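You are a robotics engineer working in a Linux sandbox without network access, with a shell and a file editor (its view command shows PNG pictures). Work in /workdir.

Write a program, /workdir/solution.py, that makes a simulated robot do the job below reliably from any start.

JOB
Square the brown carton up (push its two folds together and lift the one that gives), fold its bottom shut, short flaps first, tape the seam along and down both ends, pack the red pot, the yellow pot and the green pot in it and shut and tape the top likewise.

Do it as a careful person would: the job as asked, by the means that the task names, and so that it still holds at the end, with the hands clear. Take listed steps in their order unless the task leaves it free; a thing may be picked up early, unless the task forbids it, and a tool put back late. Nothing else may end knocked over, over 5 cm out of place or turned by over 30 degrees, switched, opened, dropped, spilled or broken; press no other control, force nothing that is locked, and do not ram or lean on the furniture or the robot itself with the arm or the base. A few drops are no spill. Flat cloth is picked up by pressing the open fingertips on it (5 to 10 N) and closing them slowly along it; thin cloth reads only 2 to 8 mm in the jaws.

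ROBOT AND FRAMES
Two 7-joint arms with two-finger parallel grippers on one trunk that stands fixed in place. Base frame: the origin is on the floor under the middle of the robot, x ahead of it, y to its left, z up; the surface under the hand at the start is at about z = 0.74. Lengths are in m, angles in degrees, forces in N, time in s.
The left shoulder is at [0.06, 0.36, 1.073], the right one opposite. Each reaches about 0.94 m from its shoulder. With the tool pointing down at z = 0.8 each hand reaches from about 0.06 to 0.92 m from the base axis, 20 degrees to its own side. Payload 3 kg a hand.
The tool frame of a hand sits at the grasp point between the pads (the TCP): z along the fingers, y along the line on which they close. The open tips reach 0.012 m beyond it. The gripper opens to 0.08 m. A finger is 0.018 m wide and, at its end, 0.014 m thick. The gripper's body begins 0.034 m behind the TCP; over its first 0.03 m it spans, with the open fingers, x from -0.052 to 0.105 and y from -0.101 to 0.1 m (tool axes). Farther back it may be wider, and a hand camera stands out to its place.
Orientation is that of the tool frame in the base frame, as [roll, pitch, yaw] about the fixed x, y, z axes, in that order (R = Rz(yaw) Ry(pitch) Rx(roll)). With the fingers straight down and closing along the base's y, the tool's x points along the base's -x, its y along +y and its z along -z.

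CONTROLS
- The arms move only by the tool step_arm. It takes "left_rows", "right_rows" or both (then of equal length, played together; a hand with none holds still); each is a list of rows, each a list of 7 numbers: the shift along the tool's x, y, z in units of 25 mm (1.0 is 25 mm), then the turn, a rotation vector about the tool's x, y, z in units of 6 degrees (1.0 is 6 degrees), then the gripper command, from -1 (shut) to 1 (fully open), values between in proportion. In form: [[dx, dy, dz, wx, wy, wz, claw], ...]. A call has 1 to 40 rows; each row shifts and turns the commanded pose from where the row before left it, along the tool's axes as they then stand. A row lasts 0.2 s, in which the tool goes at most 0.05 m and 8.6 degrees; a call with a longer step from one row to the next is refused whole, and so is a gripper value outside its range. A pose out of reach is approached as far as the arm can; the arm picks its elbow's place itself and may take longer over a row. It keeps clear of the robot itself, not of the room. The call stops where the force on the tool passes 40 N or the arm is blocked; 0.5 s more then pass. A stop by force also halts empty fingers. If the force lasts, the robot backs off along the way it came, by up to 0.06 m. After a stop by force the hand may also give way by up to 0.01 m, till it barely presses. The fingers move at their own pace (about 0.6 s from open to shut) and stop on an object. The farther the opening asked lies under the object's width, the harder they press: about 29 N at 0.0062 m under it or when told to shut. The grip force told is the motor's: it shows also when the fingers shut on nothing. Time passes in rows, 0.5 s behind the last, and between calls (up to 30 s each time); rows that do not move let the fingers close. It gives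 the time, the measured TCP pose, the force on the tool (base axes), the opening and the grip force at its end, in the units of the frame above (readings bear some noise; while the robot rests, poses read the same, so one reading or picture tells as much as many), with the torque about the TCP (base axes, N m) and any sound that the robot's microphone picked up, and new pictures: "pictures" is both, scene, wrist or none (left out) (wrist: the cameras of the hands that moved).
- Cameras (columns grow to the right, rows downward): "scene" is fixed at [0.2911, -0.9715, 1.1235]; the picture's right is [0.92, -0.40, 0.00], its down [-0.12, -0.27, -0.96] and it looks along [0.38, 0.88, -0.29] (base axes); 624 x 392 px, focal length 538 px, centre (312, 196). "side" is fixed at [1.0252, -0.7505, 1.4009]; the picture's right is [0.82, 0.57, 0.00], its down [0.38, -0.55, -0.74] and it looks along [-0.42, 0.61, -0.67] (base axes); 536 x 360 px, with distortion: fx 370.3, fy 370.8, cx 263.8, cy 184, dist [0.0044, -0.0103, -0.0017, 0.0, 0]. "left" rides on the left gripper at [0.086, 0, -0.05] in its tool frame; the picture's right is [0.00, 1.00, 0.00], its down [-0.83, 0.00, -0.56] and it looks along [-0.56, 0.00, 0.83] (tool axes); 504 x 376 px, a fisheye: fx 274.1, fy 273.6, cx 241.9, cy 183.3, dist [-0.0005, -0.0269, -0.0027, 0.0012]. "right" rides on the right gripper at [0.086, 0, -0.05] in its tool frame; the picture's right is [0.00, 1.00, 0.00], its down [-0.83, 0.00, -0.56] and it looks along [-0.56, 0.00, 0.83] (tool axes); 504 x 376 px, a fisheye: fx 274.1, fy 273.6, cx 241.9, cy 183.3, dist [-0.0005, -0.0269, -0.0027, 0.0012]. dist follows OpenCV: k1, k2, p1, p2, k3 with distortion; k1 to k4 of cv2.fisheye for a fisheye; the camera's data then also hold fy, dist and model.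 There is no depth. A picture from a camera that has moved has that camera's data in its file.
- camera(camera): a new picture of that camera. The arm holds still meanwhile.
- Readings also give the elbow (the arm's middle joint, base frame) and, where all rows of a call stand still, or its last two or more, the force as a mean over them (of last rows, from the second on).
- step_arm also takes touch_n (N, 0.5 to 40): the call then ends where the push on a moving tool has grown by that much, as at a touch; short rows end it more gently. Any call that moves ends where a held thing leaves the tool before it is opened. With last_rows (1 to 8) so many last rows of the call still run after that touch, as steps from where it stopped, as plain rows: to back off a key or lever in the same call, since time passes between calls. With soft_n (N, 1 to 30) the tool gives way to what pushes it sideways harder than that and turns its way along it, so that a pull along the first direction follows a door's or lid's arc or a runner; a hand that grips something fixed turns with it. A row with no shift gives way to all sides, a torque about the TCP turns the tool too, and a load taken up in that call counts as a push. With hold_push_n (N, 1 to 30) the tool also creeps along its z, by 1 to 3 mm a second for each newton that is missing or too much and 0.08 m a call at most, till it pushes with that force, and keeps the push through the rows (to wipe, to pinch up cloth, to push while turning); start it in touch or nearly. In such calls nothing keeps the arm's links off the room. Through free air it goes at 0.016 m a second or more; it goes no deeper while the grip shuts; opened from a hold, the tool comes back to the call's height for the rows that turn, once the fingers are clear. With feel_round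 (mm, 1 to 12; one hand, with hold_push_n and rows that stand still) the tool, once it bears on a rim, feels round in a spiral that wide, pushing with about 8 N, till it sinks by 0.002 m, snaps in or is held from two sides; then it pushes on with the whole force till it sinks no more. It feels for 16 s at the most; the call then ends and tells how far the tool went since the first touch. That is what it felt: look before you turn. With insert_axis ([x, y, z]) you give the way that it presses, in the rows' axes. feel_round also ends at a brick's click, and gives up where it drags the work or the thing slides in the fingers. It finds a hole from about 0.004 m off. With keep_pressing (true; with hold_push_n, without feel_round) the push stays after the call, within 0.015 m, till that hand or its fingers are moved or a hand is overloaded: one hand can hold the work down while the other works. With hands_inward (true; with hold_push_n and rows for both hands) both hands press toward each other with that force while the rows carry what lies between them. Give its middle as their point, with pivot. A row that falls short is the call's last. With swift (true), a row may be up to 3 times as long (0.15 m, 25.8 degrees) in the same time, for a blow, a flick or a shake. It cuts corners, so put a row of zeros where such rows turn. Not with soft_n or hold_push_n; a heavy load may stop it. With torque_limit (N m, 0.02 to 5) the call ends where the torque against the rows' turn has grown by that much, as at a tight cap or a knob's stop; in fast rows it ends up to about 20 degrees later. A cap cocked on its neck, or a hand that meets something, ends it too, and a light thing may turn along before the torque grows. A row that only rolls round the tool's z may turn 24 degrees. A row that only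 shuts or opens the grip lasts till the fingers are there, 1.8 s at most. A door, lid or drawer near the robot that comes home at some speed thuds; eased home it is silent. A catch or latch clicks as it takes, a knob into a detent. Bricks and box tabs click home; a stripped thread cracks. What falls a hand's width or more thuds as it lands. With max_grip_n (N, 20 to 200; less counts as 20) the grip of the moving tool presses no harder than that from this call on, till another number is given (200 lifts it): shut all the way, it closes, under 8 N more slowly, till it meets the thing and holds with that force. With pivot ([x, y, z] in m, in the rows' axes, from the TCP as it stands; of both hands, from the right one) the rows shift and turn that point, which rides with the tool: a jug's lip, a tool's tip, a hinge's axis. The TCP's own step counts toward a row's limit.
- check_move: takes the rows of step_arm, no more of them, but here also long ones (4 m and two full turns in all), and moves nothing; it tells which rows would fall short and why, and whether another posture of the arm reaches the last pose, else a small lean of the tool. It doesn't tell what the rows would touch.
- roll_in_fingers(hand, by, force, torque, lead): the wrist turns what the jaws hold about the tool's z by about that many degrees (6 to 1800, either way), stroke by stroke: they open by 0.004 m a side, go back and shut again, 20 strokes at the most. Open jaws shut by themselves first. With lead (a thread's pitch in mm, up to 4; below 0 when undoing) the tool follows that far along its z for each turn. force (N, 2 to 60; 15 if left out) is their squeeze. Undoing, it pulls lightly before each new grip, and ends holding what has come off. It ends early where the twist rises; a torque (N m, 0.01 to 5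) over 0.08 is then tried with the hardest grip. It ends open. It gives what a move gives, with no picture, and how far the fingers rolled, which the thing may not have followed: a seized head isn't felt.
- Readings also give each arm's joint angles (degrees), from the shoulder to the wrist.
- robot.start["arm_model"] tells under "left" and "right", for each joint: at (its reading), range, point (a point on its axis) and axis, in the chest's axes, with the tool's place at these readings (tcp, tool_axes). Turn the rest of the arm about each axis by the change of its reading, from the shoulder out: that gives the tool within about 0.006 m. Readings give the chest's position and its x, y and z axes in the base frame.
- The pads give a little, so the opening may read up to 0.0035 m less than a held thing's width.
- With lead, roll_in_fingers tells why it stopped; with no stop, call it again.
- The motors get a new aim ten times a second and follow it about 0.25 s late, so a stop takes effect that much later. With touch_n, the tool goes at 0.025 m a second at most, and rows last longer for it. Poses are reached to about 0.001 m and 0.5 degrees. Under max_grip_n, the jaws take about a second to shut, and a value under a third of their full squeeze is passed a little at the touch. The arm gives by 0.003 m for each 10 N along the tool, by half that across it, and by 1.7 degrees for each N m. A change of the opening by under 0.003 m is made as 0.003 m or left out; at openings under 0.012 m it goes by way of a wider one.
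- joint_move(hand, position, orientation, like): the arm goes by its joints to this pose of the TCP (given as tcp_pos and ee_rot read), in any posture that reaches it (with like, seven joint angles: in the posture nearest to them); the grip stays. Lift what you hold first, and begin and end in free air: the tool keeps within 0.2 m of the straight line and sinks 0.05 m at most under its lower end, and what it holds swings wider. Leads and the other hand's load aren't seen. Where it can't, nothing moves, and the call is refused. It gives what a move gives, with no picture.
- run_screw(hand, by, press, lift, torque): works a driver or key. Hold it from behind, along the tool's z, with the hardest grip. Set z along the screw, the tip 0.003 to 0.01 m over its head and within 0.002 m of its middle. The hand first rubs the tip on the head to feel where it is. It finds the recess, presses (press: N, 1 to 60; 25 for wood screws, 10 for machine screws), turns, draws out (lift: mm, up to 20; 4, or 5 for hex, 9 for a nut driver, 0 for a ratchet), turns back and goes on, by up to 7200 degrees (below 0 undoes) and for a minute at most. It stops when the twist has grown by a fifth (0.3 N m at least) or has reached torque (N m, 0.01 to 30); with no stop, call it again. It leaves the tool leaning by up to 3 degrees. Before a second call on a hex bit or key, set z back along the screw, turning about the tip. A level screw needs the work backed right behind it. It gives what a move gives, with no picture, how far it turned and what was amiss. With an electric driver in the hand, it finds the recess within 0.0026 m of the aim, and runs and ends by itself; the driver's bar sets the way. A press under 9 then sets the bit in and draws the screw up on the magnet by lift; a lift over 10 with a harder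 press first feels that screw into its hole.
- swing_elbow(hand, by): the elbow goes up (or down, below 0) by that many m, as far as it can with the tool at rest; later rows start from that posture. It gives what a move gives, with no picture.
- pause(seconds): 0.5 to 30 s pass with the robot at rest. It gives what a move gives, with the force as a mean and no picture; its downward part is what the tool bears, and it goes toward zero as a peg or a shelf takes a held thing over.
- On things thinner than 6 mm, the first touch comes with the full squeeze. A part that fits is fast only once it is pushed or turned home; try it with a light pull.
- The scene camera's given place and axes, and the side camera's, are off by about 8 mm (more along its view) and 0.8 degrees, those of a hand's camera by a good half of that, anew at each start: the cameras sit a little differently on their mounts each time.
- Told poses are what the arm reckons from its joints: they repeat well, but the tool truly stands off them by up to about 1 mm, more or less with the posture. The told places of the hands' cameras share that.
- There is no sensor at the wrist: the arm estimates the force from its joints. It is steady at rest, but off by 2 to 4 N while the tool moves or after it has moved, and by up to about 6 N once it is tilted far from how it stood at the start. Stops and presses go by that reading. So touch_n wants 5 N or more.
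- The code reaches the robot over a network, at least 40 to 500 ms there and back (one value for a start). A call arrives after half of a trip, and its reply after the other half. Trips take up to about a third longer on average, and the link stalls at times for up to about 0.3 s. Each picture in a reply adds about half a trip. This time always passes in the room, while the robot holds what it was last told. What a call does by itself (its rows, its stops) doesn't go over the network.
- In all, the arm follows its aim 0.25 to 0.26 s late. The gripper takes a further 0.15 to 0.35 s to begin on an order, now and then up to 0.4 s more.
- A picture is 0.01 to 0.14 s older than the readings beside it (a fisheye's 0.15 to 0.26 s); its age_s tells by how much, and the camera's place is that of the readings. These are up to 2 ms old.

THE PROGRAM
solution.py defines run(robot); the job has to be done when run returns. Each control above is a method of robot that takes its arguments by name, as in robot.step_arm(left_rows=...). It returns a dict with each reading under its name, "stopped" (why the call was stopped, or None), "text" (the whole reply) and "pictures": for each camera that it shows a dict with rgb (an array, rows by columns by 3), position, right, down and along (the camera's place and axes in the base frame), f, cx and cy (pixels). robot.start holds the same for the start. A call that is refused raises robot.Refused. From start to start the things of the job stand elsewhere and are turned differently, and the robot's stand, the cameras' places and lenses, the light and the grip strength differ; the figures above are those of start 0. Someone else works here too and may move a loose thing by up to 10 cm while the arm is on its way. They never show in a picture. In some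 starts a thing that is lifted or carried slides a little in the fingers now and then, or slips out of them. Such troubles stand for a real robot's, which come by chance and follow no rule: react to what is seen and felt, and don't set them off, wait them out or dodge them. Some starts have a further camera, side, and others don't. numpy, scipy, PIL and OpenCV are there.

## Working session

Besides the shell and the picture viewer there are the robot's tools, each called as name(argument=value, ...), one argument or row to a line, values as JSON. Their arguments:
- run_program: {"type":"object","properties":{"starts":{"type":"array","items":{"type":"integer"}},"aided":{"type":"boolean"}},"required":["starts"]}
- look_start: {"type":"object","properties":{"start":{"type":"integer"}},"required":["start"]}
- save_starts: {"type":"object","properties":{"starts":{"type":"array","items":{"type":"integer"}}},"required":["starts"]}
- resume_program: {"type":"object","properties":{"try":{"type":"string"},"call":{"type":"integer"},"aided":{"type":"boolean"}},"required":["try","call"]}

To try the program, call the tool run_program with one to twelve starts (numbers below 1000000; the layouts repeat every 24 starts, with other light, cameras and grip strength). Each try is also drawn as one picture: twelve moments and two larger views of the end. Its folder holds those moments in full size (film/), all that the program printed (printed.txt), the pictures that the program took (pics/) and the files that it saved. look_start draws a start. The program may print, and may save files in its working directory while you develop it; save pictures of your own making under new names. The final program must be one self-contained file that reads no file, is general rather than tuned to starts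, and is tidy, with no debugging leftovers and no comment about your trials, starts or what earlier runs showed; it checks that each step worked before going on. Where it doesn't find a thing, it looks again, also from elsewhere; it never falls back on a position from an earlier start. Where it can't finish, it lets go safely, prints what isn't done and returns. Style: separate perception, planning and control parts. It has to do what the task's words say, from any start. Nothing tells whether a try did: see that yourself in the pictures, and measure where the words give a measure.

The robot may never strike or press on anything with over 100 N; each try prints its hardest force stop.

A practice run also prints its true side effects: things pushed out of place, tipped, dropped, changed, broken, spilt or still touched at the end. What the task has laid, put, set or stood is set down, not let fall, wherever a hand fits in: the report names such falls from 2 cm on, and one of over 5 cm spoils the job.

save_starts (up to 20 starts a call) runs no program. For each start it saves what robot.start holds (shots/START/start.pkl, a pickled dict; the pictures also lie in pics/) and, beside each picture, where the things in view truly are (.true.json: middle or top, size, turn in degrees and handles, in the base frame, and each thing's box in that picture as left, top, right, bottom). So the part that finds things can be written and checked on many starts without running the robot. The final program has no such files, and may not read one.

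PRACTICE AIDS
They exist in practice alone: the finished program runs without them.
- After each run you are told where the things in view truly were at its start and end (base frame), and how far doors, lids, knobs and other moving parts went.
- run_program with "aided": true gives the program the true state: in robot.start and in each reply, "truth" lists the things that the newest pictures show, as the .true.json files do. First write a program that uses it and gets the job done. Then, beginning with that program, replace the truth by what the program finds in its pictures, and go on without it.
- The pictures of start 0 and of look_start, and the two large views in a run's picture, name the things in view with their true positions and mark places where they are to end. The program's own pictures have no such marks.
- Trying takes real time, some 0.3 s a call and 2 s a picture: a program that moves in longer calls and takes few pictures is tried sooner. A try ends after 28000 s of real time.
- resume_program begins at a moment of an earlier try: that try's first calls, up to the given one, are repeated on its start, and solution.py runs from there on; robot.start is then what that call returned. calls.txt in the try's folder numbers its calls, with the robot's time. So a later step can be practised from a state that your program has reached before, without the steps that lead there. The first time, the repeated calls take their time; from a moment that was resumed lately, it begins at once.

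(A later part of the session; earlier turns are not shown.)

```bash
cd /workdir; python3 tools/summ.py 60; grep -h REFUSED runs/060*/log.txt | cut -c1-330
```

```text
##### 060_start33
   1@25 #40 SLID yellow [-0.0, 0.0, 7.0]->[-13.0, -0.0, 24.0] tilt 0
   1@25 #61 !! TROUBLE a move was cut short: stopped in row 3 (left hand): the held thing left the tool; the commanded pose is now the measured one
   7@222 #234 !! TROUBLE a move was cut short: stopped in row 7 (right hand): the held thing left the tool; the commanded pose is now the measured one
   7@222 #240 find_gun None
   10@354 #356 low score 0.08 [l j2 m4@3, l mob0.022@3, l link8-carton 0.017@12 /17]
   10@354 #382 SLID red po [-5.0, 0.0, 4.0]->[-8.0, -0.0, 13.0] tilt 0
   10@354 #392 !! TROUBLE the robot refused a move: it found no way there; nothing moved
   10@354 #429 !! TROUBLE the robot refused a move: it found no way there; nothing moved
   10@354 #466 !! TROUBLE the robot refused a move: it found no way there; nothing moved
   10@354 #503 !! TROUBLE the robot refused a move: it found no way there; nothing moved
   10@354 #532 !! TROUBLE a move was cut short: stopped in row 5 (left hand): the held thing left the tool; the commanded pose is now the measured one
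   10@354 #532 FAILED 10 pack the red pot
##### 060_start25
   10@283 #301 !! TROUBLE the robot refused a move: it found no way there; nothing moved
   10@283 #338 !! TROUBLE the robot refused a move: it found no way there; nothing moved
   10@283 #375 !! TROUBLE the robot refused a move: it found no way there; nothing moved
   10@283 #412 !! TROUBLE the robot refused a move: it found no way there; nothing moved
   10@283 #449 !! TROUBLE the robot refused a move: it found no way there; nothing moved
   10@283 #458 FAILED 10 pack the red pot
##### 060_start37
   10@273 #289 !! TROUBLE the robot refused a move: it found no way there; nothing moved
   10@273 #325 !! TROUBLE the robot refused a move: it found no way there; nothing moved
   10@273 #360 !! TROUBLE the robot refused a move: it found no way there; nothing moved
   10@273 #395 !! TROUBLE the robot refused a move: it found no way there; nothing moved
   10@273 #430 !! TROUBLE the robot refused a move: it found no way there; nothing moved
   10@273 #438 FAILED 10 pack the red pot
##### 060_start27
   10@310 #329 !! TROUBLE the robot refused a move: it found no way there; nothing moved
   10@310 #367 !! TROUBLE the robot refused a move: it found no way there; nothing moved
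   10@310 #407 !! TROUBLE the robot refused a move: it found no way there; nothing moved
   10@310 #445 !! TROUBLE the robot refused a move: it found no way there; nothing moved
   10@310 #485 !! TROUBLE the robot refused a move: it found no way there; nothing moved
   10@310 #494 FAILED 10 pack the red pot
##### 060_start40
   10@283 #301 !! TROUBLE the robot refused a move: it found no way there; nothing moved
   10@283 #346 !! TROUBLE the robot refused a move: it found no way there; nothing moved
   10@283 #389 !! TROUBLE the robot refused a move: it found no way there; nothing moved
   10@283 #427 !! TROUBLE the robot refused a move: it found no way there; nothing moved
   10@283 #470 !! TROUBLE the robot refused a move: it found no way there; nothing moved
   10@283 #485 FAILED 10 pack the red pot
  #295 FAIL joint_move the robot refused a move: it found no way there; nothing moved REFUSED left {'left': [23.0, 43.0, 14.0, 73.0, -39.0, 75.0, -69.0], 'right': [-8.0, -8.0, 23.0, 116.0, 8.0, 67.0, -43.0]} [22.0, 45.0, 27.0, 72.0, -47.0, 84.0, -56.0] [0.665, -0.018, 0.966]
  #297 FAIL joint_move the robot refused a move: it found no way there; nothing moved REFUSED left {'left': [23.0, 44.0, 20.0, 72.0, -43.0, 80.0, -62.0], 'right': [-8.0, -8.0, 23.0, 116.0, 8.0, 67.0, -43.0]} [22.0, 45.0, 27.0, 72.0, -47.0, 84.0, -56.0] [0.665, -0.018, 0.966]
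  #299 FAIL joint_move the robot refused a move: it found no way there; nothing moved REFUSED left {'left': [24.0, 44.0, 21.0, 72.0, -44.0, 81.0, -60.0], 'right': [-8.0, -8.0, 23.0, 116.0, 8.0, 67.0, -43.0]} [22.0, 45.0, 27.0, 72.0, -47.0, 84.0, -56.0] [0.665, -0.018, 0.966]
  #301 FAIL joint_move the robot refused a move: it found no way there; nothing moved REFUSED left {'left': [25.0, 44.0, 21.0, 72.0, -44.0, 82.0, -58.0], 'right': [-8.0, -8.0, 23.0, 116.0, 8.0, 67.0, -43.0]} [22.0, 45.0, 27.0, 72.0, -47.0, 84.0, -56.0] [0.665, -0.018, 0.966]
  #332 FAIL joint_move the robot refused a move: it found no way there; nothing moved REFUSED left {'left': [25.0, 42.0, 11.0, 73.0, -37.0, 74.0, -70.0], 'right': [-8.0, -8.0, 23.0, 116.0, 8.0, 67.0, -43.0]} [22.0, 45.0, 27.0, 72.0, -47.0, 84.0, -56.0] [0.665, -0.018, 0.966]
  #334 FAIL joint_move the robot refused a move: it found no way there; nothing moved REFUSED left {'left': [24.0, 44.0, 18.0, 73.0, -42.0, 79.0, -63.0], 'right': [-8.0, -8.0, 23.0, 116.0, 8.0, 67.0, -43.0]} [22.0, 45.0, 27.0, 72.0, -47.0, 84.0, -56.0] [0.665, -0.018, 0.966]
  #336 FAIL joint_move the robot refused a move: it found no way there; nothing moved REFUSED left {'left': [24.0, 44.0, 21.0, 72.0, -44.0, 81.0, -60.0], 'right': [-8.0, -8.0, 23.0, 116.0, 8.0, 67.0, -43.0]} [22.0, 45.0, 27.0, 72.0, -47.0, 84.0, -56.0] [0.665, -0.018, 0.966]
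  #338 FAIL joint_move the robot refused a move: it found no way there; nothing moved REFUSED left {'left': [25.0, 44.0, 21.0, 72.0, -44.0, 82.0, -59.0], 'right': [-8.0, -8.0, 23.0, 116.0, 8.0, 67.0, -43.0]} [22.0, 45.0, 27.0, 72.0, -47.0, 84.0, -56.0] [0.665, -0.018, 0.966]
  #369 FAIL joint_move the robot refused a move: it found no way there; nothing moved REFUSED left {'left': [25.0, 42.0, 12.0, 73.0, -37.0, 74.0, -70.0], 'right': [-8.0, -8.0, 23.0, 116.0, 8.0, 67.0, -43.0]} [22.0, 45.0, 27.0, 72.0, -47.0, 84.0, -56.0] [0.665, -0.018, 0.966]
  #371 FAIL joint_move the robot refused a move: it found no way there; nothing moved REFUSED left {'left': [24.0, 44.0, 18.0, 73.0, -42.0, 79.0, -63.0], 'right': [-8.0, -8.0, 23.0, 116.0, 8.0, 67.0, -43.0]} [22.0, 45.0, 27.0, 72.0, -47.0, 84.0, -56.0] [0.665, -0.018, 0.966]
  #373 FAIL joint_move the robot refused a move: it found no way there; nothing moved REFUSED left {'left': [24.0, 44.0, 21.0, 73.0, -44.0, 80.0, -60.0], 'right': [-8.0, -8.0, 23.0, 116.0, 8.0, 67.0, -43.0]} [22.0, 45.0, 27.0, 72.0, -47.0, 84.0, -56.0] [0.665, -0.018, 0.966]
  #375 FAIL joint_move the robot refused a move: it found no way there; nothing moved REFUSED left {'left': [25.0, 44.0, 21.0, 72.0, -44.0, 82.0, -59.0], 'right': [-8.0, -8.0, 23.0, 116.0, 8.0, 67.0, -43.0]} [22.0, 45.0, 27.0, 72.0, -47.0, 84.0, -56.0] [0.665, -0.018, 0.966]
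  #406 FAIL joint_move the robot refused a move: it found no way there; nothing moved REFUSED left {'left': [25.0, 42.0, 12.0, 73.0, -37.0, 74.0, -70.0], 'right': [-8.0, -8.0, 23.0, 116.0, 8.0, 67.0, -43.0]} [22.0, 45.0, 27.0, 72.0, -47.0, 84.0, -56.0] [0.665, -0.018, 0.966]
  #408 FAIL joint_move the robot refused a move: it found no way there; nothing moved REFUSED left {'left': [24.0, 44.0, 18.0, 73.0, -42.0, 79.0, -63.0], 'right': [-8.0, -8.0, 23.0, 116.0, 8.0, 67.0, -43.0]} [22.0, 45.0, 27.0, 72.0, -47.0, 84.0, -56.0] [0.665, -0.018, 0.966]
  #410 FAIL joint_move the robot refused a move: it found no way there; nothing moved REFUSED left {'left': [24.0, 44.0, 22.0, 72.0, -44.0, 81.0, -60.0], 'right': [-8.0, -8.0, 23.0, 116.0, 8.0, 67.0, -43.0]} [22.0, 45.0, 27.0, 72.0, -47.0, 84.0, -56.0] [0.665, -0.018, 0.966]
  #412 FAIL joint_move the robot refused a move: it found no way there; nothing moved REFUSED left {'left': [24.0, 44.0, 21.0, 72.0, -44.0, 82.0, -59.0], 'right': [-8.0, -8.0, 23.0, 116.0, 8.0, 67.0, -43.0]} [22.0, 45.0, 27.0, 72.0, -47.0, 84.0, -56.0] [0.665, -0.018, 0.966]
  #443 FAIL joint_move the robot refused a move: it found no way there; nothing moved REFUSED left {'left': [25.0, 43.0, 11.0, 73.0, -37.0, 74.0, -70.0], 'right': [-8.0, -8.0, 23.0, 116.0, 8.0, 67.0, -43.0]} [22.0, 45.0, 27.0, 72.0, -47.0, 84.0, -56.0] [0.665, -0.018, 0.966]
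  #445 FAIL joint_move the robot refused a move: it found no way there; nothing moved REFUSED left {'left': [24.0, 44.0, 18.0, 72.0, -42.0, 79.0, -63.0], 'right': [-8.0, -8.0, 23.0, 116.0, 8.0, 67.0, -43.0]} [22.0, 45.0, 27.0, 72.0, -47.0, 84.0, -56.0] [0.665, -0.018, 0.966]
  #447 FAIL joint_move the robot refused a move: it found no way there; nothing moved REFUSED left {'left': [24.0, 44.0, 21.0, 72.0, -44.0, 81.0, -60.0], 'right': [-8.0, -8.0, 23.0, 116.0, 8.0, 67.0, -43.0]} [22.0, 45.0, 27.0, 72.0, -47.0, 84.0, -56.0] [0.665, -0.018, 0.966]
  #449 FAIL joint_move the robot refused a move: it found no way there; nothing moved REFUSED left {'left': [24.0, 44.0, 21.0, 72.0, -44.0, 81.0, -58.0], 'right': [-8.0, -8.0, 23.0, 116.0, 8.0, 67.0, -43.0]} [22.0, 45.0, 27.0, 72.0, -47.0, 84.0, -56.0] [0.665, -0.018, 0.966]
  #323 FAIL joint_move the robot refused a move: it found no way there; nothing moved REFUSED left {'left': [26.0, 31.0, -8.0, 86.0, 33.0, 54.0, 46.0], 'right': [-18.0, -25.0, 32.0, 129.0, 18.0, 69.0, -49.0]} [14.0, 39.0, 38.0, 87.0, -50.0, 84.0, -47.0] [0.599, -0.021, 0.966]
  #325 FAIL joint_move the robot refused a move: it found no way there; nothing moved REFUSED left {'left': [20.0, 35.0, 15.0, 86.0, -9.0, 69.0, -0.0], 'right': [-18.0, -25.0, 32.0, 129.0, 18.0, 69.0, -49.0]} [14.0, 39.0, 38.0, 87.0, -50.0, 84.0, -47.0] [0.599, -0.021, 0.966]
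  #327 FAIL joint_move the robot refused a move: it found no way there; nothing moved REFUSED left {'left': [17.0, 37.0, 27.0, 86.0, -30.0, 77.0, -23.0], 'right': [-18.0, -25.0, 32.0, 129.0, 18.0, 69.0, -49.0]} [14.0, 39.0, 38.0, 87.0, -50.0, 84.0, -47.0] [0.599, -0.021, 0.966]
  #329 FAIL joint_move the robot refused a move: it found no way there; nothing moved REFUSED left {'left': [16.0, 38.0, 32.0, 86.0, -40.0, 80.0, -35.0], 'right': [-18.0, -25.0, 32.0, 129.0, 18.0, 69.0, -49.0]} [14.0, 39.0, 38.0, 87.0, -50.0, 84.0, -47.0] [0.599, -0.021, 0.966]
  #361 FAIL joint_move the robot refused a move: it found no way there; nothing moved REFUSED left {'left': [40.0, 24.0, -18.0, 80.0, 3.0, 52.0, 36.0], 'right': [-18.0, -25.0, 32.0, 129.0, 18.0, 69.0, -49.0]} [14.0, 39.0, 38.0, 87.0, -50.0, 84.0, -47.0] [0.599, -0.021, 0.966]
  #363 FAIL joint_move the robot refused a move: it found no way there; nothing moved REFUSED left {'left': [28.0, 32.0, 9.0, 83.0, -23.0, 68.0, -5.0], 'right': [-18.0, -25.0, 32.0, 129.0, 18.0, 69.0, -49.0]} [14.0, 39.0, 38.0, 87.0, -50.0, 84.0, -47.0] [0.599, -0.021, 0.966]
  #365 FAIL joint_move the robot refused a move: it found no way there; nothing moved REFUSED left {'left': [22.0, 35.0, 23.0, 85.0, -36.0, 75.0, -26.0], 'right': [-18.0, -25.0, 32.0, 129.0, 18.0, 69.0, -49.0]} [14.0, 39.0, 38.0, 87.0, -50.0, 84.0, -47.0] [0.599, -0.021, 0.966]
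  #367 FAIL joint_move the robot refused a move: it found no way there; nothing moved REFUSED left {'left': [19.0, 36.0, 29.0, 86.0, -42.0, 79.0, -36.0], 'right': [-18.0, -25.0, 32.0, 129.0, 18.0, 69.0, -49.0]} [14.0, 39.0, 38.0, 87.0, -50.0, 84.0, -47.0] [0.599, -0.021, 0.966]
  #369 FAIL joint_move the robot refused a move: it found no way there; nothing moved REFUSED left {'left': [19.0, 33.0, 29.0, 82.0, -40.0, 85.0, -40.0], 'right': [-18.0, -25.0, 32.0, 129.0, 18.0, 69.0, -49.0]} [20.0, 23.0, 8.0, 92.0, 25.0, 32.0, 46.0] [0.738, -0.007, 1.12]
  #401 FAIL joint_move the robot refused a move: it found no way there; nothing moved REFUSED left {'left': [24.0, 31.0, -6.0, 86.0, 32.0, 53.0, 46.0], 'right': [-18.0, -25.0, 32.0, 129.0, 18.0, 69.0, -49.0]} [14.0, 38.0, 38.0, 87.0, -50.0, 84.0, -47.0] [0.599, -0.021, 0.966]
  #403 FAIL joint_move the robot refused a move: it found no way there; nothing moved REFUSED left {'left': [20.0, 35.0, 16.0, 86.0, -9.0, 68.0, -0.0], 'right': [-18.0, -25.0, 32.0, 129.0, 18.0, 69.0, -49.0]} [14.0, 38.0, 38.0, 87.0, -50.0, 84.0, -47.0] [0.599, -0.021, 0.966]
  #405 FAIL joint_move the robot refused a move: it found no way there; nothing moved REFUSED left {'left': [17.0, 36.0, 26.0, 87.0, -29.0, 76.0, -24.0], 'right': [-18.0, -25.0, 32.0, 129.0, 18.0, 69.0, -49.0]} [14.0, 38.0, 38.0, 87.0, -50.0, 84.0, -47.0] [0.599, -0.021, 0.966]
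  #407 FAIL joint_move the robot refused a move: it found no way there; nothing moved REFUSED left {'left': [16.0, 38.0, 32.0, 86.0, -40.0, 80.0, -35.0], 'right': [-18.0, -25.0, 32.0, 129.0, 18.0, 69.0, -49.0]} [14.0, 38.0, 38.0, 87.0, -50.0, 84.0, -47.0] [0.599, -0.021, 0.966]
  #439 FAIL joint_move the robot refused a move: it found no way there; nothing moved REFUSED left {'left': [40.0, 24.0, -18.0, 80.0, 3.0, 52.0, 36.0], 'right': [-18.0, -25.0, 32.0, 129.0, 18.0, 69.0, -49.0]} [14.0, 38.0, 38.0, 87.0, -50.0, 84.0, -47.0] [0.599, -0.021, 0.966]
  #441 FAIL joint_move the robot refused a move: it found no way there; nothing moved REFUSED left {'left': [28.0, 31.0, 9.0, 84.0, -23.0, 68.0, -6.0], 'right': [-18.0, -25.0, 32.0, 129.0, 18.0, 69.0, -49.0]} [14.0, 38.0, 38.0, 87.0, -50.0, 84.0, -47.0] [0.599, -0.021, 0.966]
  #443 FAIL joint_move the robot refused a move: it found no way there; nothing moved REFUSED left {'left': [22.0, 35.0, 23.0, 85.0, -36.0, 75.0, -26.0], 'right': [-18.0, -25.0, 32.0, 129.0, 18.0, 69.0, -49.0]} [14.0, 38.0, 38.0, 87.0, -50.0, 84.0, -47.0] [0.599, -0.021, 0.966]
  #445 FAIL joint_move the robot refused a move: it found no way there; nothing moved REFUSED left {'left': [19.0, 36.0, 29.0, 86.0, -42.0, 79.0, -37.0], 'right': [-18.0, -25.0, 32.0, 129.0, 18.0, 69.0, -49.0]} [14.0, 38.0, 38.0, 87.0, -50.0, 84.0, -47.0] [0.599, -0.021, 0.966]
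  #447 FAIL joint_move the robot refused a move: it found no way there; nothing moved REFUSED left {'left': [19.0, 33.0, 29.0, 82.0, -40.0, 85.0, -40.0], 'right': [-18.0, -25.0, 32.0, 129.0, 18.0, 69.0, -49.0]} [20.0, 23.0, 8.0, 92.0, 25.0, 32.0, 46.0] [0.738, -0.008, 1.12]
  #479 FAIL joint_move the robot refused a move: it found no way there; nothing moved REFUSED left {'left': [40.0, 24.0, -18.0, 80.0, 3.0, 51.0, 36.0], 'right': [-18.0, -25.0, 32.0, 129.0, 18.0, 69.0, -49.0]} [14.0, 38.0, 38.0, 87.0, -50.0, 84.0, -47.0] [0.599, -0.021, 0.966]
  #481 FAIL joint_move the robot refused a move: it found no way there; nothing moved REFUSED left {'left': [27.0, 31.0, 10.0, 83.0, -23.0, 68.0, -5.0], 'right': [-18.0, -25.0, 32.0, 129.0, 18.0, 69.0, -49.0]} [14.0, 38.0, 38.0, 87.0, -50.0, 84.0, -47.0] [0.599, -0.021, 0.966]
  #483 FAIL joint_move the robot refused a move: it found no way there; nothing moved REFUSED left {'left': [21.0, 35.0, 23.0, 85.0, -36.0, 76.0, -26.0], 'right': [-18.0, -25.0, 32.0, 129.0, 18.0, 69.0, -49.0]} [14.0, 38.0, 38.0, 87.0, -50.0, 84.0, -47.0] [0.599, -0.021, 0.966]
  #485 FAIL joint_move the robot refused a move: it found no way there; nothing moved REFUSED left {'left': [17.0, 37.0, 32.0, 86.0, -44.0, 80.0, -36.0], 'right': [-18.0, -25.0, 32.0, 129.0, 18.0, 69.0, -49.0]} [14.0, 38.0, 38.0, 87.0, -50.0, 84.0, -47.0] [0.599, -0.021, 0.966]
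  #386 FAIL joint_move the robot refused a move: it found no way there; nothing moved REFUSED left {'left': [13.0, 29.0, 15.0, 88.0, -39.0, 61.0, -72.0], 'right': [-20.0, -19.0, 34.0, 124.0, 15.0, 68.0, -47.0]} [16.0, 44.0, 37.0, 78.0, -52.0, 86.0, -49.0] [0.633, -0.024, 0.966]
< truncated lines 86-101 >
...ved REFUSED left {'left': [4.0, -1.0, 18.0, 139.0, -41.0, 50.0, -60.0], 'right': [-27.0, -20.0, 40.0, 124.0, 18.0, 69.0, -50.0]} [10.0, 49.0, 48.0, 76.0, -60.0, 91.0, -48.0] [0.636, -0.029, 0.966]
  #286 FAIL joint_move the robot refused a move: it found no way there; nothing moved REFUSED left {'left': [9.0, 24.0, 32.0, 108.0, -50.0, 70.0, -54.0], 'right': [-27.0, -21.0, 40.0, 124.0, 18.0, 69.0, -50.0]} [10.0, 49.0, 48.0, 76.0, -60.0, 91.0, -48.0] [0.636, -0.029, 0.966]
  #288 FAIL joint_move the robot refused a move: it found no way there; nothing moved REFUSED left {'left': [10.0, 36.0, 40.0, 92.0, -55.0, 81.0, -51.0], 'right': [-27.0, -21.0, 40.0, 124.0, 18.0, 69.0, -50.0]} [10.0, 49.0, 48.0, 76.0, -60.0, 91.0, -48.0] [0.636, -0.029, 0.966]
  #289 FAIL joint_move the robot refused a move: it found no way there; nothing moved REFUSED left {'left': [10.0, 36.0, 40.0, 92.0, -55.0, 81.0, -51.0], 'right': [-27.0, -21.0, 40.0, 124.0, 18.0, 69.0, -50.0]} [10.0, 43.0, 44.0, 84.0, -58.0, 86.0, -49.0] [0.626, -0.014, 0.968]
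  #320 FAIL joint_move the robot refused a move: it found no way there; nothing moved REFUSED left {'left': [-6.0, 20.0, 42.0, 102.0, -47.0, 72.0, -52.0], 'right': [-27.0, -20.0, 40.0, 124.0, 18.0, 69.0, -50.0]} [8.0, 51.0, 53.0, 75.0, -64.0, 93.0, -47.0] [0.636, -0.029, 0.966]
  #322 FAIL joint_move the robot refused a move: it found no way there; nothing moved REFUSED left {'left': [0.0, 36.0, 48.0, 89.0, -56.0, 83.0, -49.0], 'right': [-27.0, -20.0, 40.0, 124.0, 18.0, 69.0, -50.0]} [8.0, 51.0, 53.0, 75.0, -64.0, 93.0, -47.0] [0.636, -0.029, 0.966]
  #324 FAIL joint_move the robot refused a move: it found no way there; nothing moved REFUSED left {'left': [7.0, 42.0, 46.0, 82.0, -57.0, 86.0, -49.0], 'right': [-27.0, -20.0, 40.0, 124.0, 18.0, 69.0, -50.0]} [8.0, 51.0, 53.0, 75.0, -64.0, 93.0, -47.0] [0.636, -0.029, 0.966]
  #325 FAIL joint_move the robot refused a move: it found no way there; nothing moved REFUSED left {'left': [7.0, 42.0, 46.0, 82.0, -57.0, 86.0, -49.0], 'right': [-27.0, -20.0, 40.0, 124.0, 18.0, 69.0, -50.0]} [7.0, 47.0, 50.0, 79.0, -61.0, 90.0, -48.0] [0.638, -0.017, 0.98]
  #355 FAIL joint_move the robot refused a move: it found no way there; nothing moved REFUSED left {'left': [-6.0, 20.0, 42.0, 102.0, -47.0, 72.0, -53.0], 'right': [-27.0, -20.0, 40.0, 124.0, 18.0, 69.0, -50.0]} [8.0, 51.0, 53.0, 76.0, -64.0, 93.0, -47.0] [0.636, -0.029, 0.966]
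  #357 FAIL joint_move the robot refused a move: it found no way there; nothing moved REFUSED left {'left': [0.0, 36.0, 48.0, 89.0, -56.0, 83.0, -49.0], 'right': [-27.0, -20.0, 40.0, 124.0, 18.0, 69.0, -50.0]} [8.0, 51.0, 53.0, 76.0, -64.0, 93.0, -47.0] [0.636, -0.029, 0.966]
  #359 FAIL joint_move the robot refused a move: it found no way there; nothing moved REFUSED left {'left': [7.0, 42.0, 46.0, 82.0, -57.0, 86.0, -49.0], 'right': [-27.0, -20.0, 40.0, 124.0, 18.0, 69.0, -50.0]} [8.0, 51.0, 53.0, 76.0, -64.0, 93.0, -47.0] [0.636, -0.029, 0.966]
  #360 FAIL joint_move the robot refused a move: it found no way there; nothing moved REFUSED left {'left': [7.0, 42.0, 46.0, 82.0, -57.0, 86.0, -49.0], 'right': [-27.0, -20.0, 40.0, 124.0, 18.0, 69.0, -50.0]} [7.0, 47.0, 49.0, 79.0, -61.0, 90.0, -48.0] [0.639, -0.017, 0.98]
  #390 FAIL joint_move the robot refused a move: it found no way there; nothing moved REFUSED left {'left': [-6.0, 20.0, 41.0, 102.0, -47.0, 72.0, -53.0], 'right': [-27.0, -20.0, 40.0, 124.0, 18.0, 69.0, -49.0]} [8.0, 51.0, 53.0, 76.0, -64.0, 93.0, -47.0] [0.635, -0.029, 0.966]
  #392 FAIL joint_move the robot refused a move: it found no way there; nothing moved REFUSED left {'left': [0.0, 36.0, 48.0, 88.0, -56.0, 83.0, -50.0], 'right': [-27.0, -20.0, 40.0, 124.0, 18.0, 69.0, -50.0]} [8.0, 51.0, 53.0, 76.0, -64.0, 93.0, -47.0] [0.635, -0.029, 0.966]
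  #394 FAIL joint_move the robot refused a move: it found no way there; nothing moved REFUSED left {'left': [7.0, 42.0, 46.0, 82.0, -57.0, 87.0, -49.0], 'right': [-27.0, -20.0, 40.0, 124.0, 18.0, 69.0, -50.0]} [8.0, 51.0, 53.0, 76.0, -64.0, 93.0, -47.0] [0.635, -0.029, 0.966]
  #395 FAIL joint_move the robot refused a move: it found no way there; nothing moved REFUSED left {'left': [7.0, 42.0, 46.0, 82.0, -57.0, 87.0, -49.0], 'right': [-27.0, -20.0, 40.0, 124.0, 18.0, 69.0, -50.0]} [7.0, 47.0, 49.0, 79.0, -60.0, 90.0, -48.0] [0.639, -0.017, 0.98]
  #425 FAIL joint_move the robot refused a move: it found no way there; nothing moved REFUSED left {'left': [-5.0, 20.0, 41.0, 102.0, -47.0, 72.0, -53.0], 'right': [-27.0, -20.0, 40.0, 124.0, 18.0, 69.0, -50.0]} [8.0, 51.0, 53.0, 76.0, -64.0, 93.0, -47.0] [0.636, -0.029, 0.966]
  #427 FAIL joint_move the robot refused a move: it found no way there; nothing moved REFUSED left {'left': [0.0, 37.0, 48.0, 88.0, -56.0, 83.0, -50.0], 'right': [-27.0, -20.0, 39.0, 124.0, 18.0, 69.0, -50.0]} [8.0, 51.0, 53.0, 76.0, -64.0, 93.0, -47.0] [0.636, -0.029, 0.966]
  #429 FAIL joint_move the robot refused a move: it found no way there; nothing moved REFUSED left {'left': [6.0, 42.0, 46.0, 82.0, -57.0, 86.0, -49.0], 'right': [-27.0, -20.0, 40.0, 124.0, 18.0, 69.0, -50.0]} [8.0, 51.0, 53.0, 76.0, -64.0, 93.0, -47.0] [0.636, -0.029, 0.966]
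  #430 FAIL joint_move the robot refused a move: it found no way there; nothing moved REFUSED left {'left': [6.0, 42.0, 46.0, 82.0, -57.0, 86.0, -49.0], 'right': [-27.0, -20.0, 40.0, 124.0, 18.0, 69.0, -50.0]} [7.0, 47.0, 50.0, 79.0, -61.0, 90.0, -48.0] [0.639, -0.016, 0.98]
  #203 FAIL joint_move the robot refused a move: it found no way there; nothing moved REFUSED right {'left': [35.0, 27.0, 8.0, 103.0, -4.0, 50.0, 21.0], 'right': [-17.0, 47.0, -5.0, 62.0, 4.0, 71.0, -38.0]} [-55.0, 40.0, 65.0, 103.0, 76.0, 48.0, 54.0] [0.762, -0.235, 1.13]
  #295 FAIL joint_move the robot refused a move: it found no way there; nothing moved REFUSED left {'left': [-3.0, 27.0, 38.0, 98.0, -36.0, 48.0, -105.0], 'right': [-19.0, -20.0, 28.0, 126.0, 15.0, 68.0, -53.0]} [16.0, 53.0, 48.0, 68.0, -61.0, 95.0, -47.0] [0.626, -0.069, 0.966]
  #297 FAIL joint_move the robot refused a move: it found no way there; nothing moved REFUSED left {'left': [7.0, 40.0, 43.0, 83.0, -49.0, 72.0, -77.0], 'right': [-19.0, -20.0, 28.0, 126.0, 15.0, 68.0, -53.0]} [16.0, 53.0, 48.0, 68.0, -61.0, 95.0, -47.0] [0.626, -0.069, 0.966]
  #299 FAIL joint_move the robot refused a move: it found no way there; nothing moved REFUSED left {'left': [11.0, 47.0, 47.0, 76.0, -56.0, 84.0, -62.0], 'right': [-19.0, -20.0, 28.0, 126.0, 15.0, 68.0, -53.0]} [16.0, 53.0, 48.0, 68.0, -61.0, 95.0, -47.0] [0.626, -0.069, 0.966]
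  #301 FAIL joint_move the robot refused a move: it found no way there; nothing moved REFUSED left {'left': [13.0, 51.0, 49.0, 72.0, -60.0, 90.0, -54.0], 'right': [-19.0, -20.0, 28.0, 126.0, 15.0, 68.0, -53.0]} [16.0, 53.0, 48.0, 68.0, -61.0, 95.0, -47.0] [0.626, -0.069, 0.966]
  #303 FAIL joint_move the robot refused a move: it found no way there; nothing moved REFUSED left {'left': [14.0, 48.0, 50.0, 68.0, -58.0, 95.0, -58.0], 'right': [-19.0, -20.0, 28.0, 126.0, 15.0, 68.0, -53.0]} [10.0, 35.0, 27.0, 82.0, 34.0, 43.0, -11.0] [0.704, -0.097, 1.088]
  #306 FAIL joint_move the robot refused a move: it found no way there; nothing moved REFUSED left {'left': [10.0, 35.0, 27.0, 82.0, 34.0, 43.0, -11.0], 'right': [-19.0, -20.0, 28.0, 126.0, 15.0, 68.0, -53.0]} [16.0, 29.0, 12.0, 110.0, 145.0, -12.0, 35.0] [0.606, 0.154, 0.86]
  #308 FAIL joint_move the robot refused a move: it found no way there; nothing moved REFUSED left {'left': [12.0, 32.0, 20.0, 96.0, 89.0, 16.0, 12.0], 'right': [-19.0, -20.0, 28.0, 126.0, 15.0, 68.0, -53.0]} [16.0, 29.0, 12.0, 110.0, 145.0, -12.0, 35.0] [0.606, 0.154, 0.86]
  #317 FAIL joint_move the robot refused a move: it found no way there; nothing moved REFUSED left {'left': [17.0, 29.0, 12.0, 111.0, 140.0, -12.0, 40.0], 'right': [-19.0, -20.0, 28.0, 126.0, 15.0, 68.0, -53.0]} [16.0, -2.0, 18.0, 110.0, 3.0, 67.0, -21.0] [0.524, 0.028, 1.155]
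  #340 FAIL joint_move the robot refused a move: it found no way there; nothing moved REFUSED left {'left': [-1.0, 26.0, 36.0, 98.0, -36.0, 48.0, -106.0], 'right': [-19.0, -20.0, 28.0, 126.0, 15.0, 68.0, -53.0]} [16.0, 53.0, 48.0, 68.0, -61.0, 95.0, -47.0] [0.626, -0.069, 0.966]
  #342 FAIL joint_move the robot refused a move: it found no way there; nothing moved REFUSED left {'left': [7.0, 40.0, 43.0, 83.0, -50.0, 72.0, -76.0], 'right': [-19.0, -20.0, 28.0, 126.0, 15.0, 68.0, -53.0]} [16.0, 53.0, 48.0, 68.0, -61.0, 95.0, -47.0] [0.626, -0.069, 0.966]
  #344 FAIL joint_move the robot refused a move: it found no way there; nothing moved REFUSED left {'left': [11.0, 47.0, 47.0, 75.0, -56.0, 84.0, -62.0], 'right': [-19.0, -20.0, 28.0, 126.0, 15.0, 68.0, -53.0]} [16.0, 53.0, 48.0, 68.0, -61.0, 95.0, -47.0] [0.626, -0.069, 0.966]
  #346 FAIL joint_move the robot refused a move: it found no way there; nothing moved REFUSED left {'left': [13.0, 51.0, 49.0, 72.0, -60.0, 90.0, -54.0], 'right': [-19.0, -20.0, 28.0, 126.0, 15.0, 68.0, -53.0]} [16.0, 53.0, 48.0, 68.0, -61.0, 95.0, -47.0] [0.626, -0.069, 0.966]
  #348 FAIL joint_move the robot refused a move: it found no way there; nothing moved REFUSED left {'left': [14.0, 48.0, 49.0, 68.0, -58.0, 95.0, -58.0], 'right': [-19.0, -20.0, 28.0, 126.0, 15.0, 68.0, -53.0]} [10.0, 35.0, 27.0, 82.0, 34.0, 43.0, -11.0] [0.703, -0.098, 1.089]
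  #351 FAIL joint_move the robot refused a move: it found no way there; nothing moved REFUSED left {'left': [10.0, 35.0, 27.0, 81.0, 34.0, 44.0, -11.0], 'right': [-19.0, -20.0, 28.0, 126.0, 15.0, 68.0, -53.0]} [16.0, 29.0, 11.0, 110.0, 145.0, -12.0, 35.0] [0.606, 0.153, 0.86]
  #353 FAIL joint_move the robot refused a move: it found no way there; nothing moved REFUSED left {'left': [12.0, 32.0, 20.0, 96.0, 89.0, 16.0, 12.0], 'right': [-19.0, -20.0, 28.0, 126.0, 15.0, 68.0, -53.0]} [16.0, 29.0, 11.0, 110.0, 145.0, -12.0, 35.0] [0.606, 0.153, 0.86]
  #383 FAIL joint_move the robot refused a move: it found no way there; nothing moved REFUSED left {'left': [1.0, 26.0, 35.0, 98.0, -33.0, 48.0, -108.0], 'right': [-19.0, -20.0, 28.0, 126.0, 15.0, 68.0, -53.0]} [16.0, 53.0, 48.0, 68.0, -61.0, 95.0, -48.0] [0.625, -0.069, 0.966]
  #385 FAIL joint_move the robot refused a move: it found no way there; nothing moved REFUSED left {'left': [10.0, 39.0, 40.0, 84.0, -46.0, 70.0, -78.0], 'right': [-19.0, -20.0, 28.0, 126.0, 15.0, 68.0, -53.0]} [16.0, 53.0, 48.0, 68.0, -61.0, 95.0, -48.0] [0.625, -0.069, 0.966]
  #387 FAIL joint_move the robot refused a move: it found no way there; nothing moved REFUSED left {'left': [14.0, 45.0, 41.0, 76.0, -52.0, 82.0, -63.0], 'right': [-19.0, -20.0, 28.0, 126.0, 15.0, 68.0, -53.0]} [16.0, 53.0, 48.0, 68.0, -61.0, 95.0, -48.0] [0.625, -0.069, 0.966]
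  #389 FAIL joint_move the robot refused a move: it found no way there; nothing moved REFUSED left {'left': [16.0, 49.0, 44.0, 72.0, -57.0, 88.0, -55.0], 'right': [-19.0, -20.0, 28.0, 126.0, 15.0, 68.0, -53.0]} [16.0, 53.0, 48.0, 68.0, -61.0, 95.0, -48.0] [0.625, -0.069, 0.966]
  #422 FAIL joint_move the robot refused a move: it found no way there; nothing moved REFUSED left {'left': [6.0, 26.0, 31.0, 98.0, -27.0, 48.0, -113.0], 'right': [-19.0, -20.0, 28.0, 126.0, 15.0, 68.0, -53.0]} [16.0, 53.0, 48.0, 69.0, -61.0, 95.0, -48.0] [0.625, -0.069, 0.966]
  #424 FAIL joint_move the robot refused a move: it found no way there; nothing moved REFUSED left {'left': [12.0, 39.0, 38.0, 84.0, -43.0, 71.0, -81.0], 'right': [-19.0, -20.0, 28.0, 126.0, 15.0, 68.0, -53.0]} [16.0, 53.0, 48.0, 69.0, -61.0, 95.0, -48.0] [0.625, -0.069, 0.966]
  #426 FAIL joint_move the robot refused a move: it found no way there; nothing moved REFUSED left {'left': [16.0, 45.0, 40.0, 76.0, -51.0, 82.0, -65.0], 'right': [-19.0, -20.0, 28.0, 126.0, 15.0, 68.0, -53.0]} [16.0, 53.0, 48.0, 69.0, -61.0, 95.0, -48.0] [0.625, -0.069, 0.966]
  #427 FAIL joint_move the robot refused a move: it found no way there; nothing moved REFUSED left {'left': [16.0, 45.0, 40.0, 76.0, -51.0, 82.0, -65.0], 'right': [-19.0, -20.0, 28.0, 126.0, 15.0, 68.0, -53.0]} [16.0, 49.0, 44.0, 72.0, -56.0, 88.0, -56.0] [0.625, -0.07, 0.968]
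  #429 FAIL joint_move the robot refused a move: it found no way there; nothing moved REFUSED left {'left': [16.0, 42.0, 41.0, 72.0, -48.0, 87.0, -68.0], 'right': [-19.0, -20.0, 28.0, 126.0, 15.0, 68.0, -53.0]} [11.0, 32.0, 23.0, 84.0, 38.0, 40.0, -16.0] [0.723, -0.071, 1.102]
  #432 FAIL joint_move the robot refused a move: it found no way there; nothing moved REFUSED left {'left': [11.0, 32.0, 23.0, 84.0, 39.0, 39.0, -17.0], 'right': [-19.0, -20.0, 28.0, 126.0, 15.0, 68.0, -53.0]} [16.0, 30.0, 12.0, 110.0, 144.0, -12.0, 36.0] [0.607, 0.153, 0.86]
  #434 FAIL joint_move the robot refused a move: it found no way there; nothing moved REFUSED left {'left': [13.0, 31.0, 18.0, 97.0, 92.0, 14.0, 8.0], 'right': [-19.0, -20.0, 28.0, 126.0, 15.0, 68.0, -53.0]} [16.0, 30.0, 12.0, 110.0, 144.0, -12.0, 36.0] [0.607, 0.153, 0.86]
  #464 FAIL joint_move the robot refused a move: it found no way there; nothing moved REFUSED left {'left': [2.0, 26.0, 34.0, 98.0, -31.0, 48.0, -109.0], 'right': [-19.0, -20.0, 28.0, 126.0, 15.0, 68.0, -53.0]} [16.0, 53.0, 48.0, 68.0, -61.0, 95.0, -48.0] [0.625, -0.069, 0.966]
  #466 FAIL joint_move the robot refused a move: it found no way there; nothing moved REFUSED left {'left': [10.0, 39.0, 39.0, 84.0, -45.0, 70.0, -79.0], 'right': [-19.0, -20.0, 28.0, 126.0, 15.0, 68.0, -53.0]} [16.0, 53.0, 48.0, 68.0, -61.0, 95.0, -48.0] [0.625, -0.069, 0.966]
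  #468 FAIL joint_move the robot refused a move: it found no way there; nothing moved REFUSED left {'left': [14.0, 45.0, 41.0, 76.0, -52.0, 81.0, -64.0], 'right': [-19.0, -20.0, 28.0, 126.0, 15.0, 68.0, -53.0]} [16.0, 53.0, 48.0, 68.0, -61.0, 95.0, -48.0] [0.625, -0.069, 0.966]
  #470 FAIL joint_move the robot refused a move: it found no way there; nothing moved REFUSED left {'left': [16.0, 49.0, 44.0, 72.0, -56.0, 88.0, -56.0], 'right': [-19.0, -20.0, 28.0, 126.0, 15.0, 68.0, -53.0]} [16.0, 53.0, 48.0, 68.0, -61.0, 95.0, -48.0] [0.625, -0.069, 0.966]
  #472 FAIL joint_move the robot refused a move: it found no way there; nothing moved REFUSED left {'left': [16.0, 49.0, 44.0, 72.0, -56.0, 88.0, -56.0], 'right': [-19.0, -20.0, 28.0, 126.0, 15.0, 68.0, -53.0]} [10.0, 35.0, 25.0, 84.0, 34.0, 40.0, -10.0] [0.715, -0.08, 1.06]
  #475 FAIL joint_move the robot refused a move: it found no way there; nothing moved REFUSED left {'left': [10.0, 36.0, 25.0, 84.0, 34.0, 40.0, -10.0], 'right': [-19.0, -20.0, 28.0, 126.0, 15.0, 68.0, -53.0]} [16.0, 30.0, 12.0, 110.0, 144.0, -12.0, 36.0] [0.607, 0.152, 0.86]
  #477 FAIL joint_move the robot refused a move: it found no way there; nothing moved REFUSED left {'left': [13.0, 33.0, 19.0, 97.0, 89.0, 14.0, 13.0], 'right': [-19.0, -20.0, 28.0, 126.0, 15.0, 68.0, -53.0]} [16.0, 30.0, 12.0, 110.0, 144.0, -12.0, 36.0] [0.607, 0.152, 0.86]
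```

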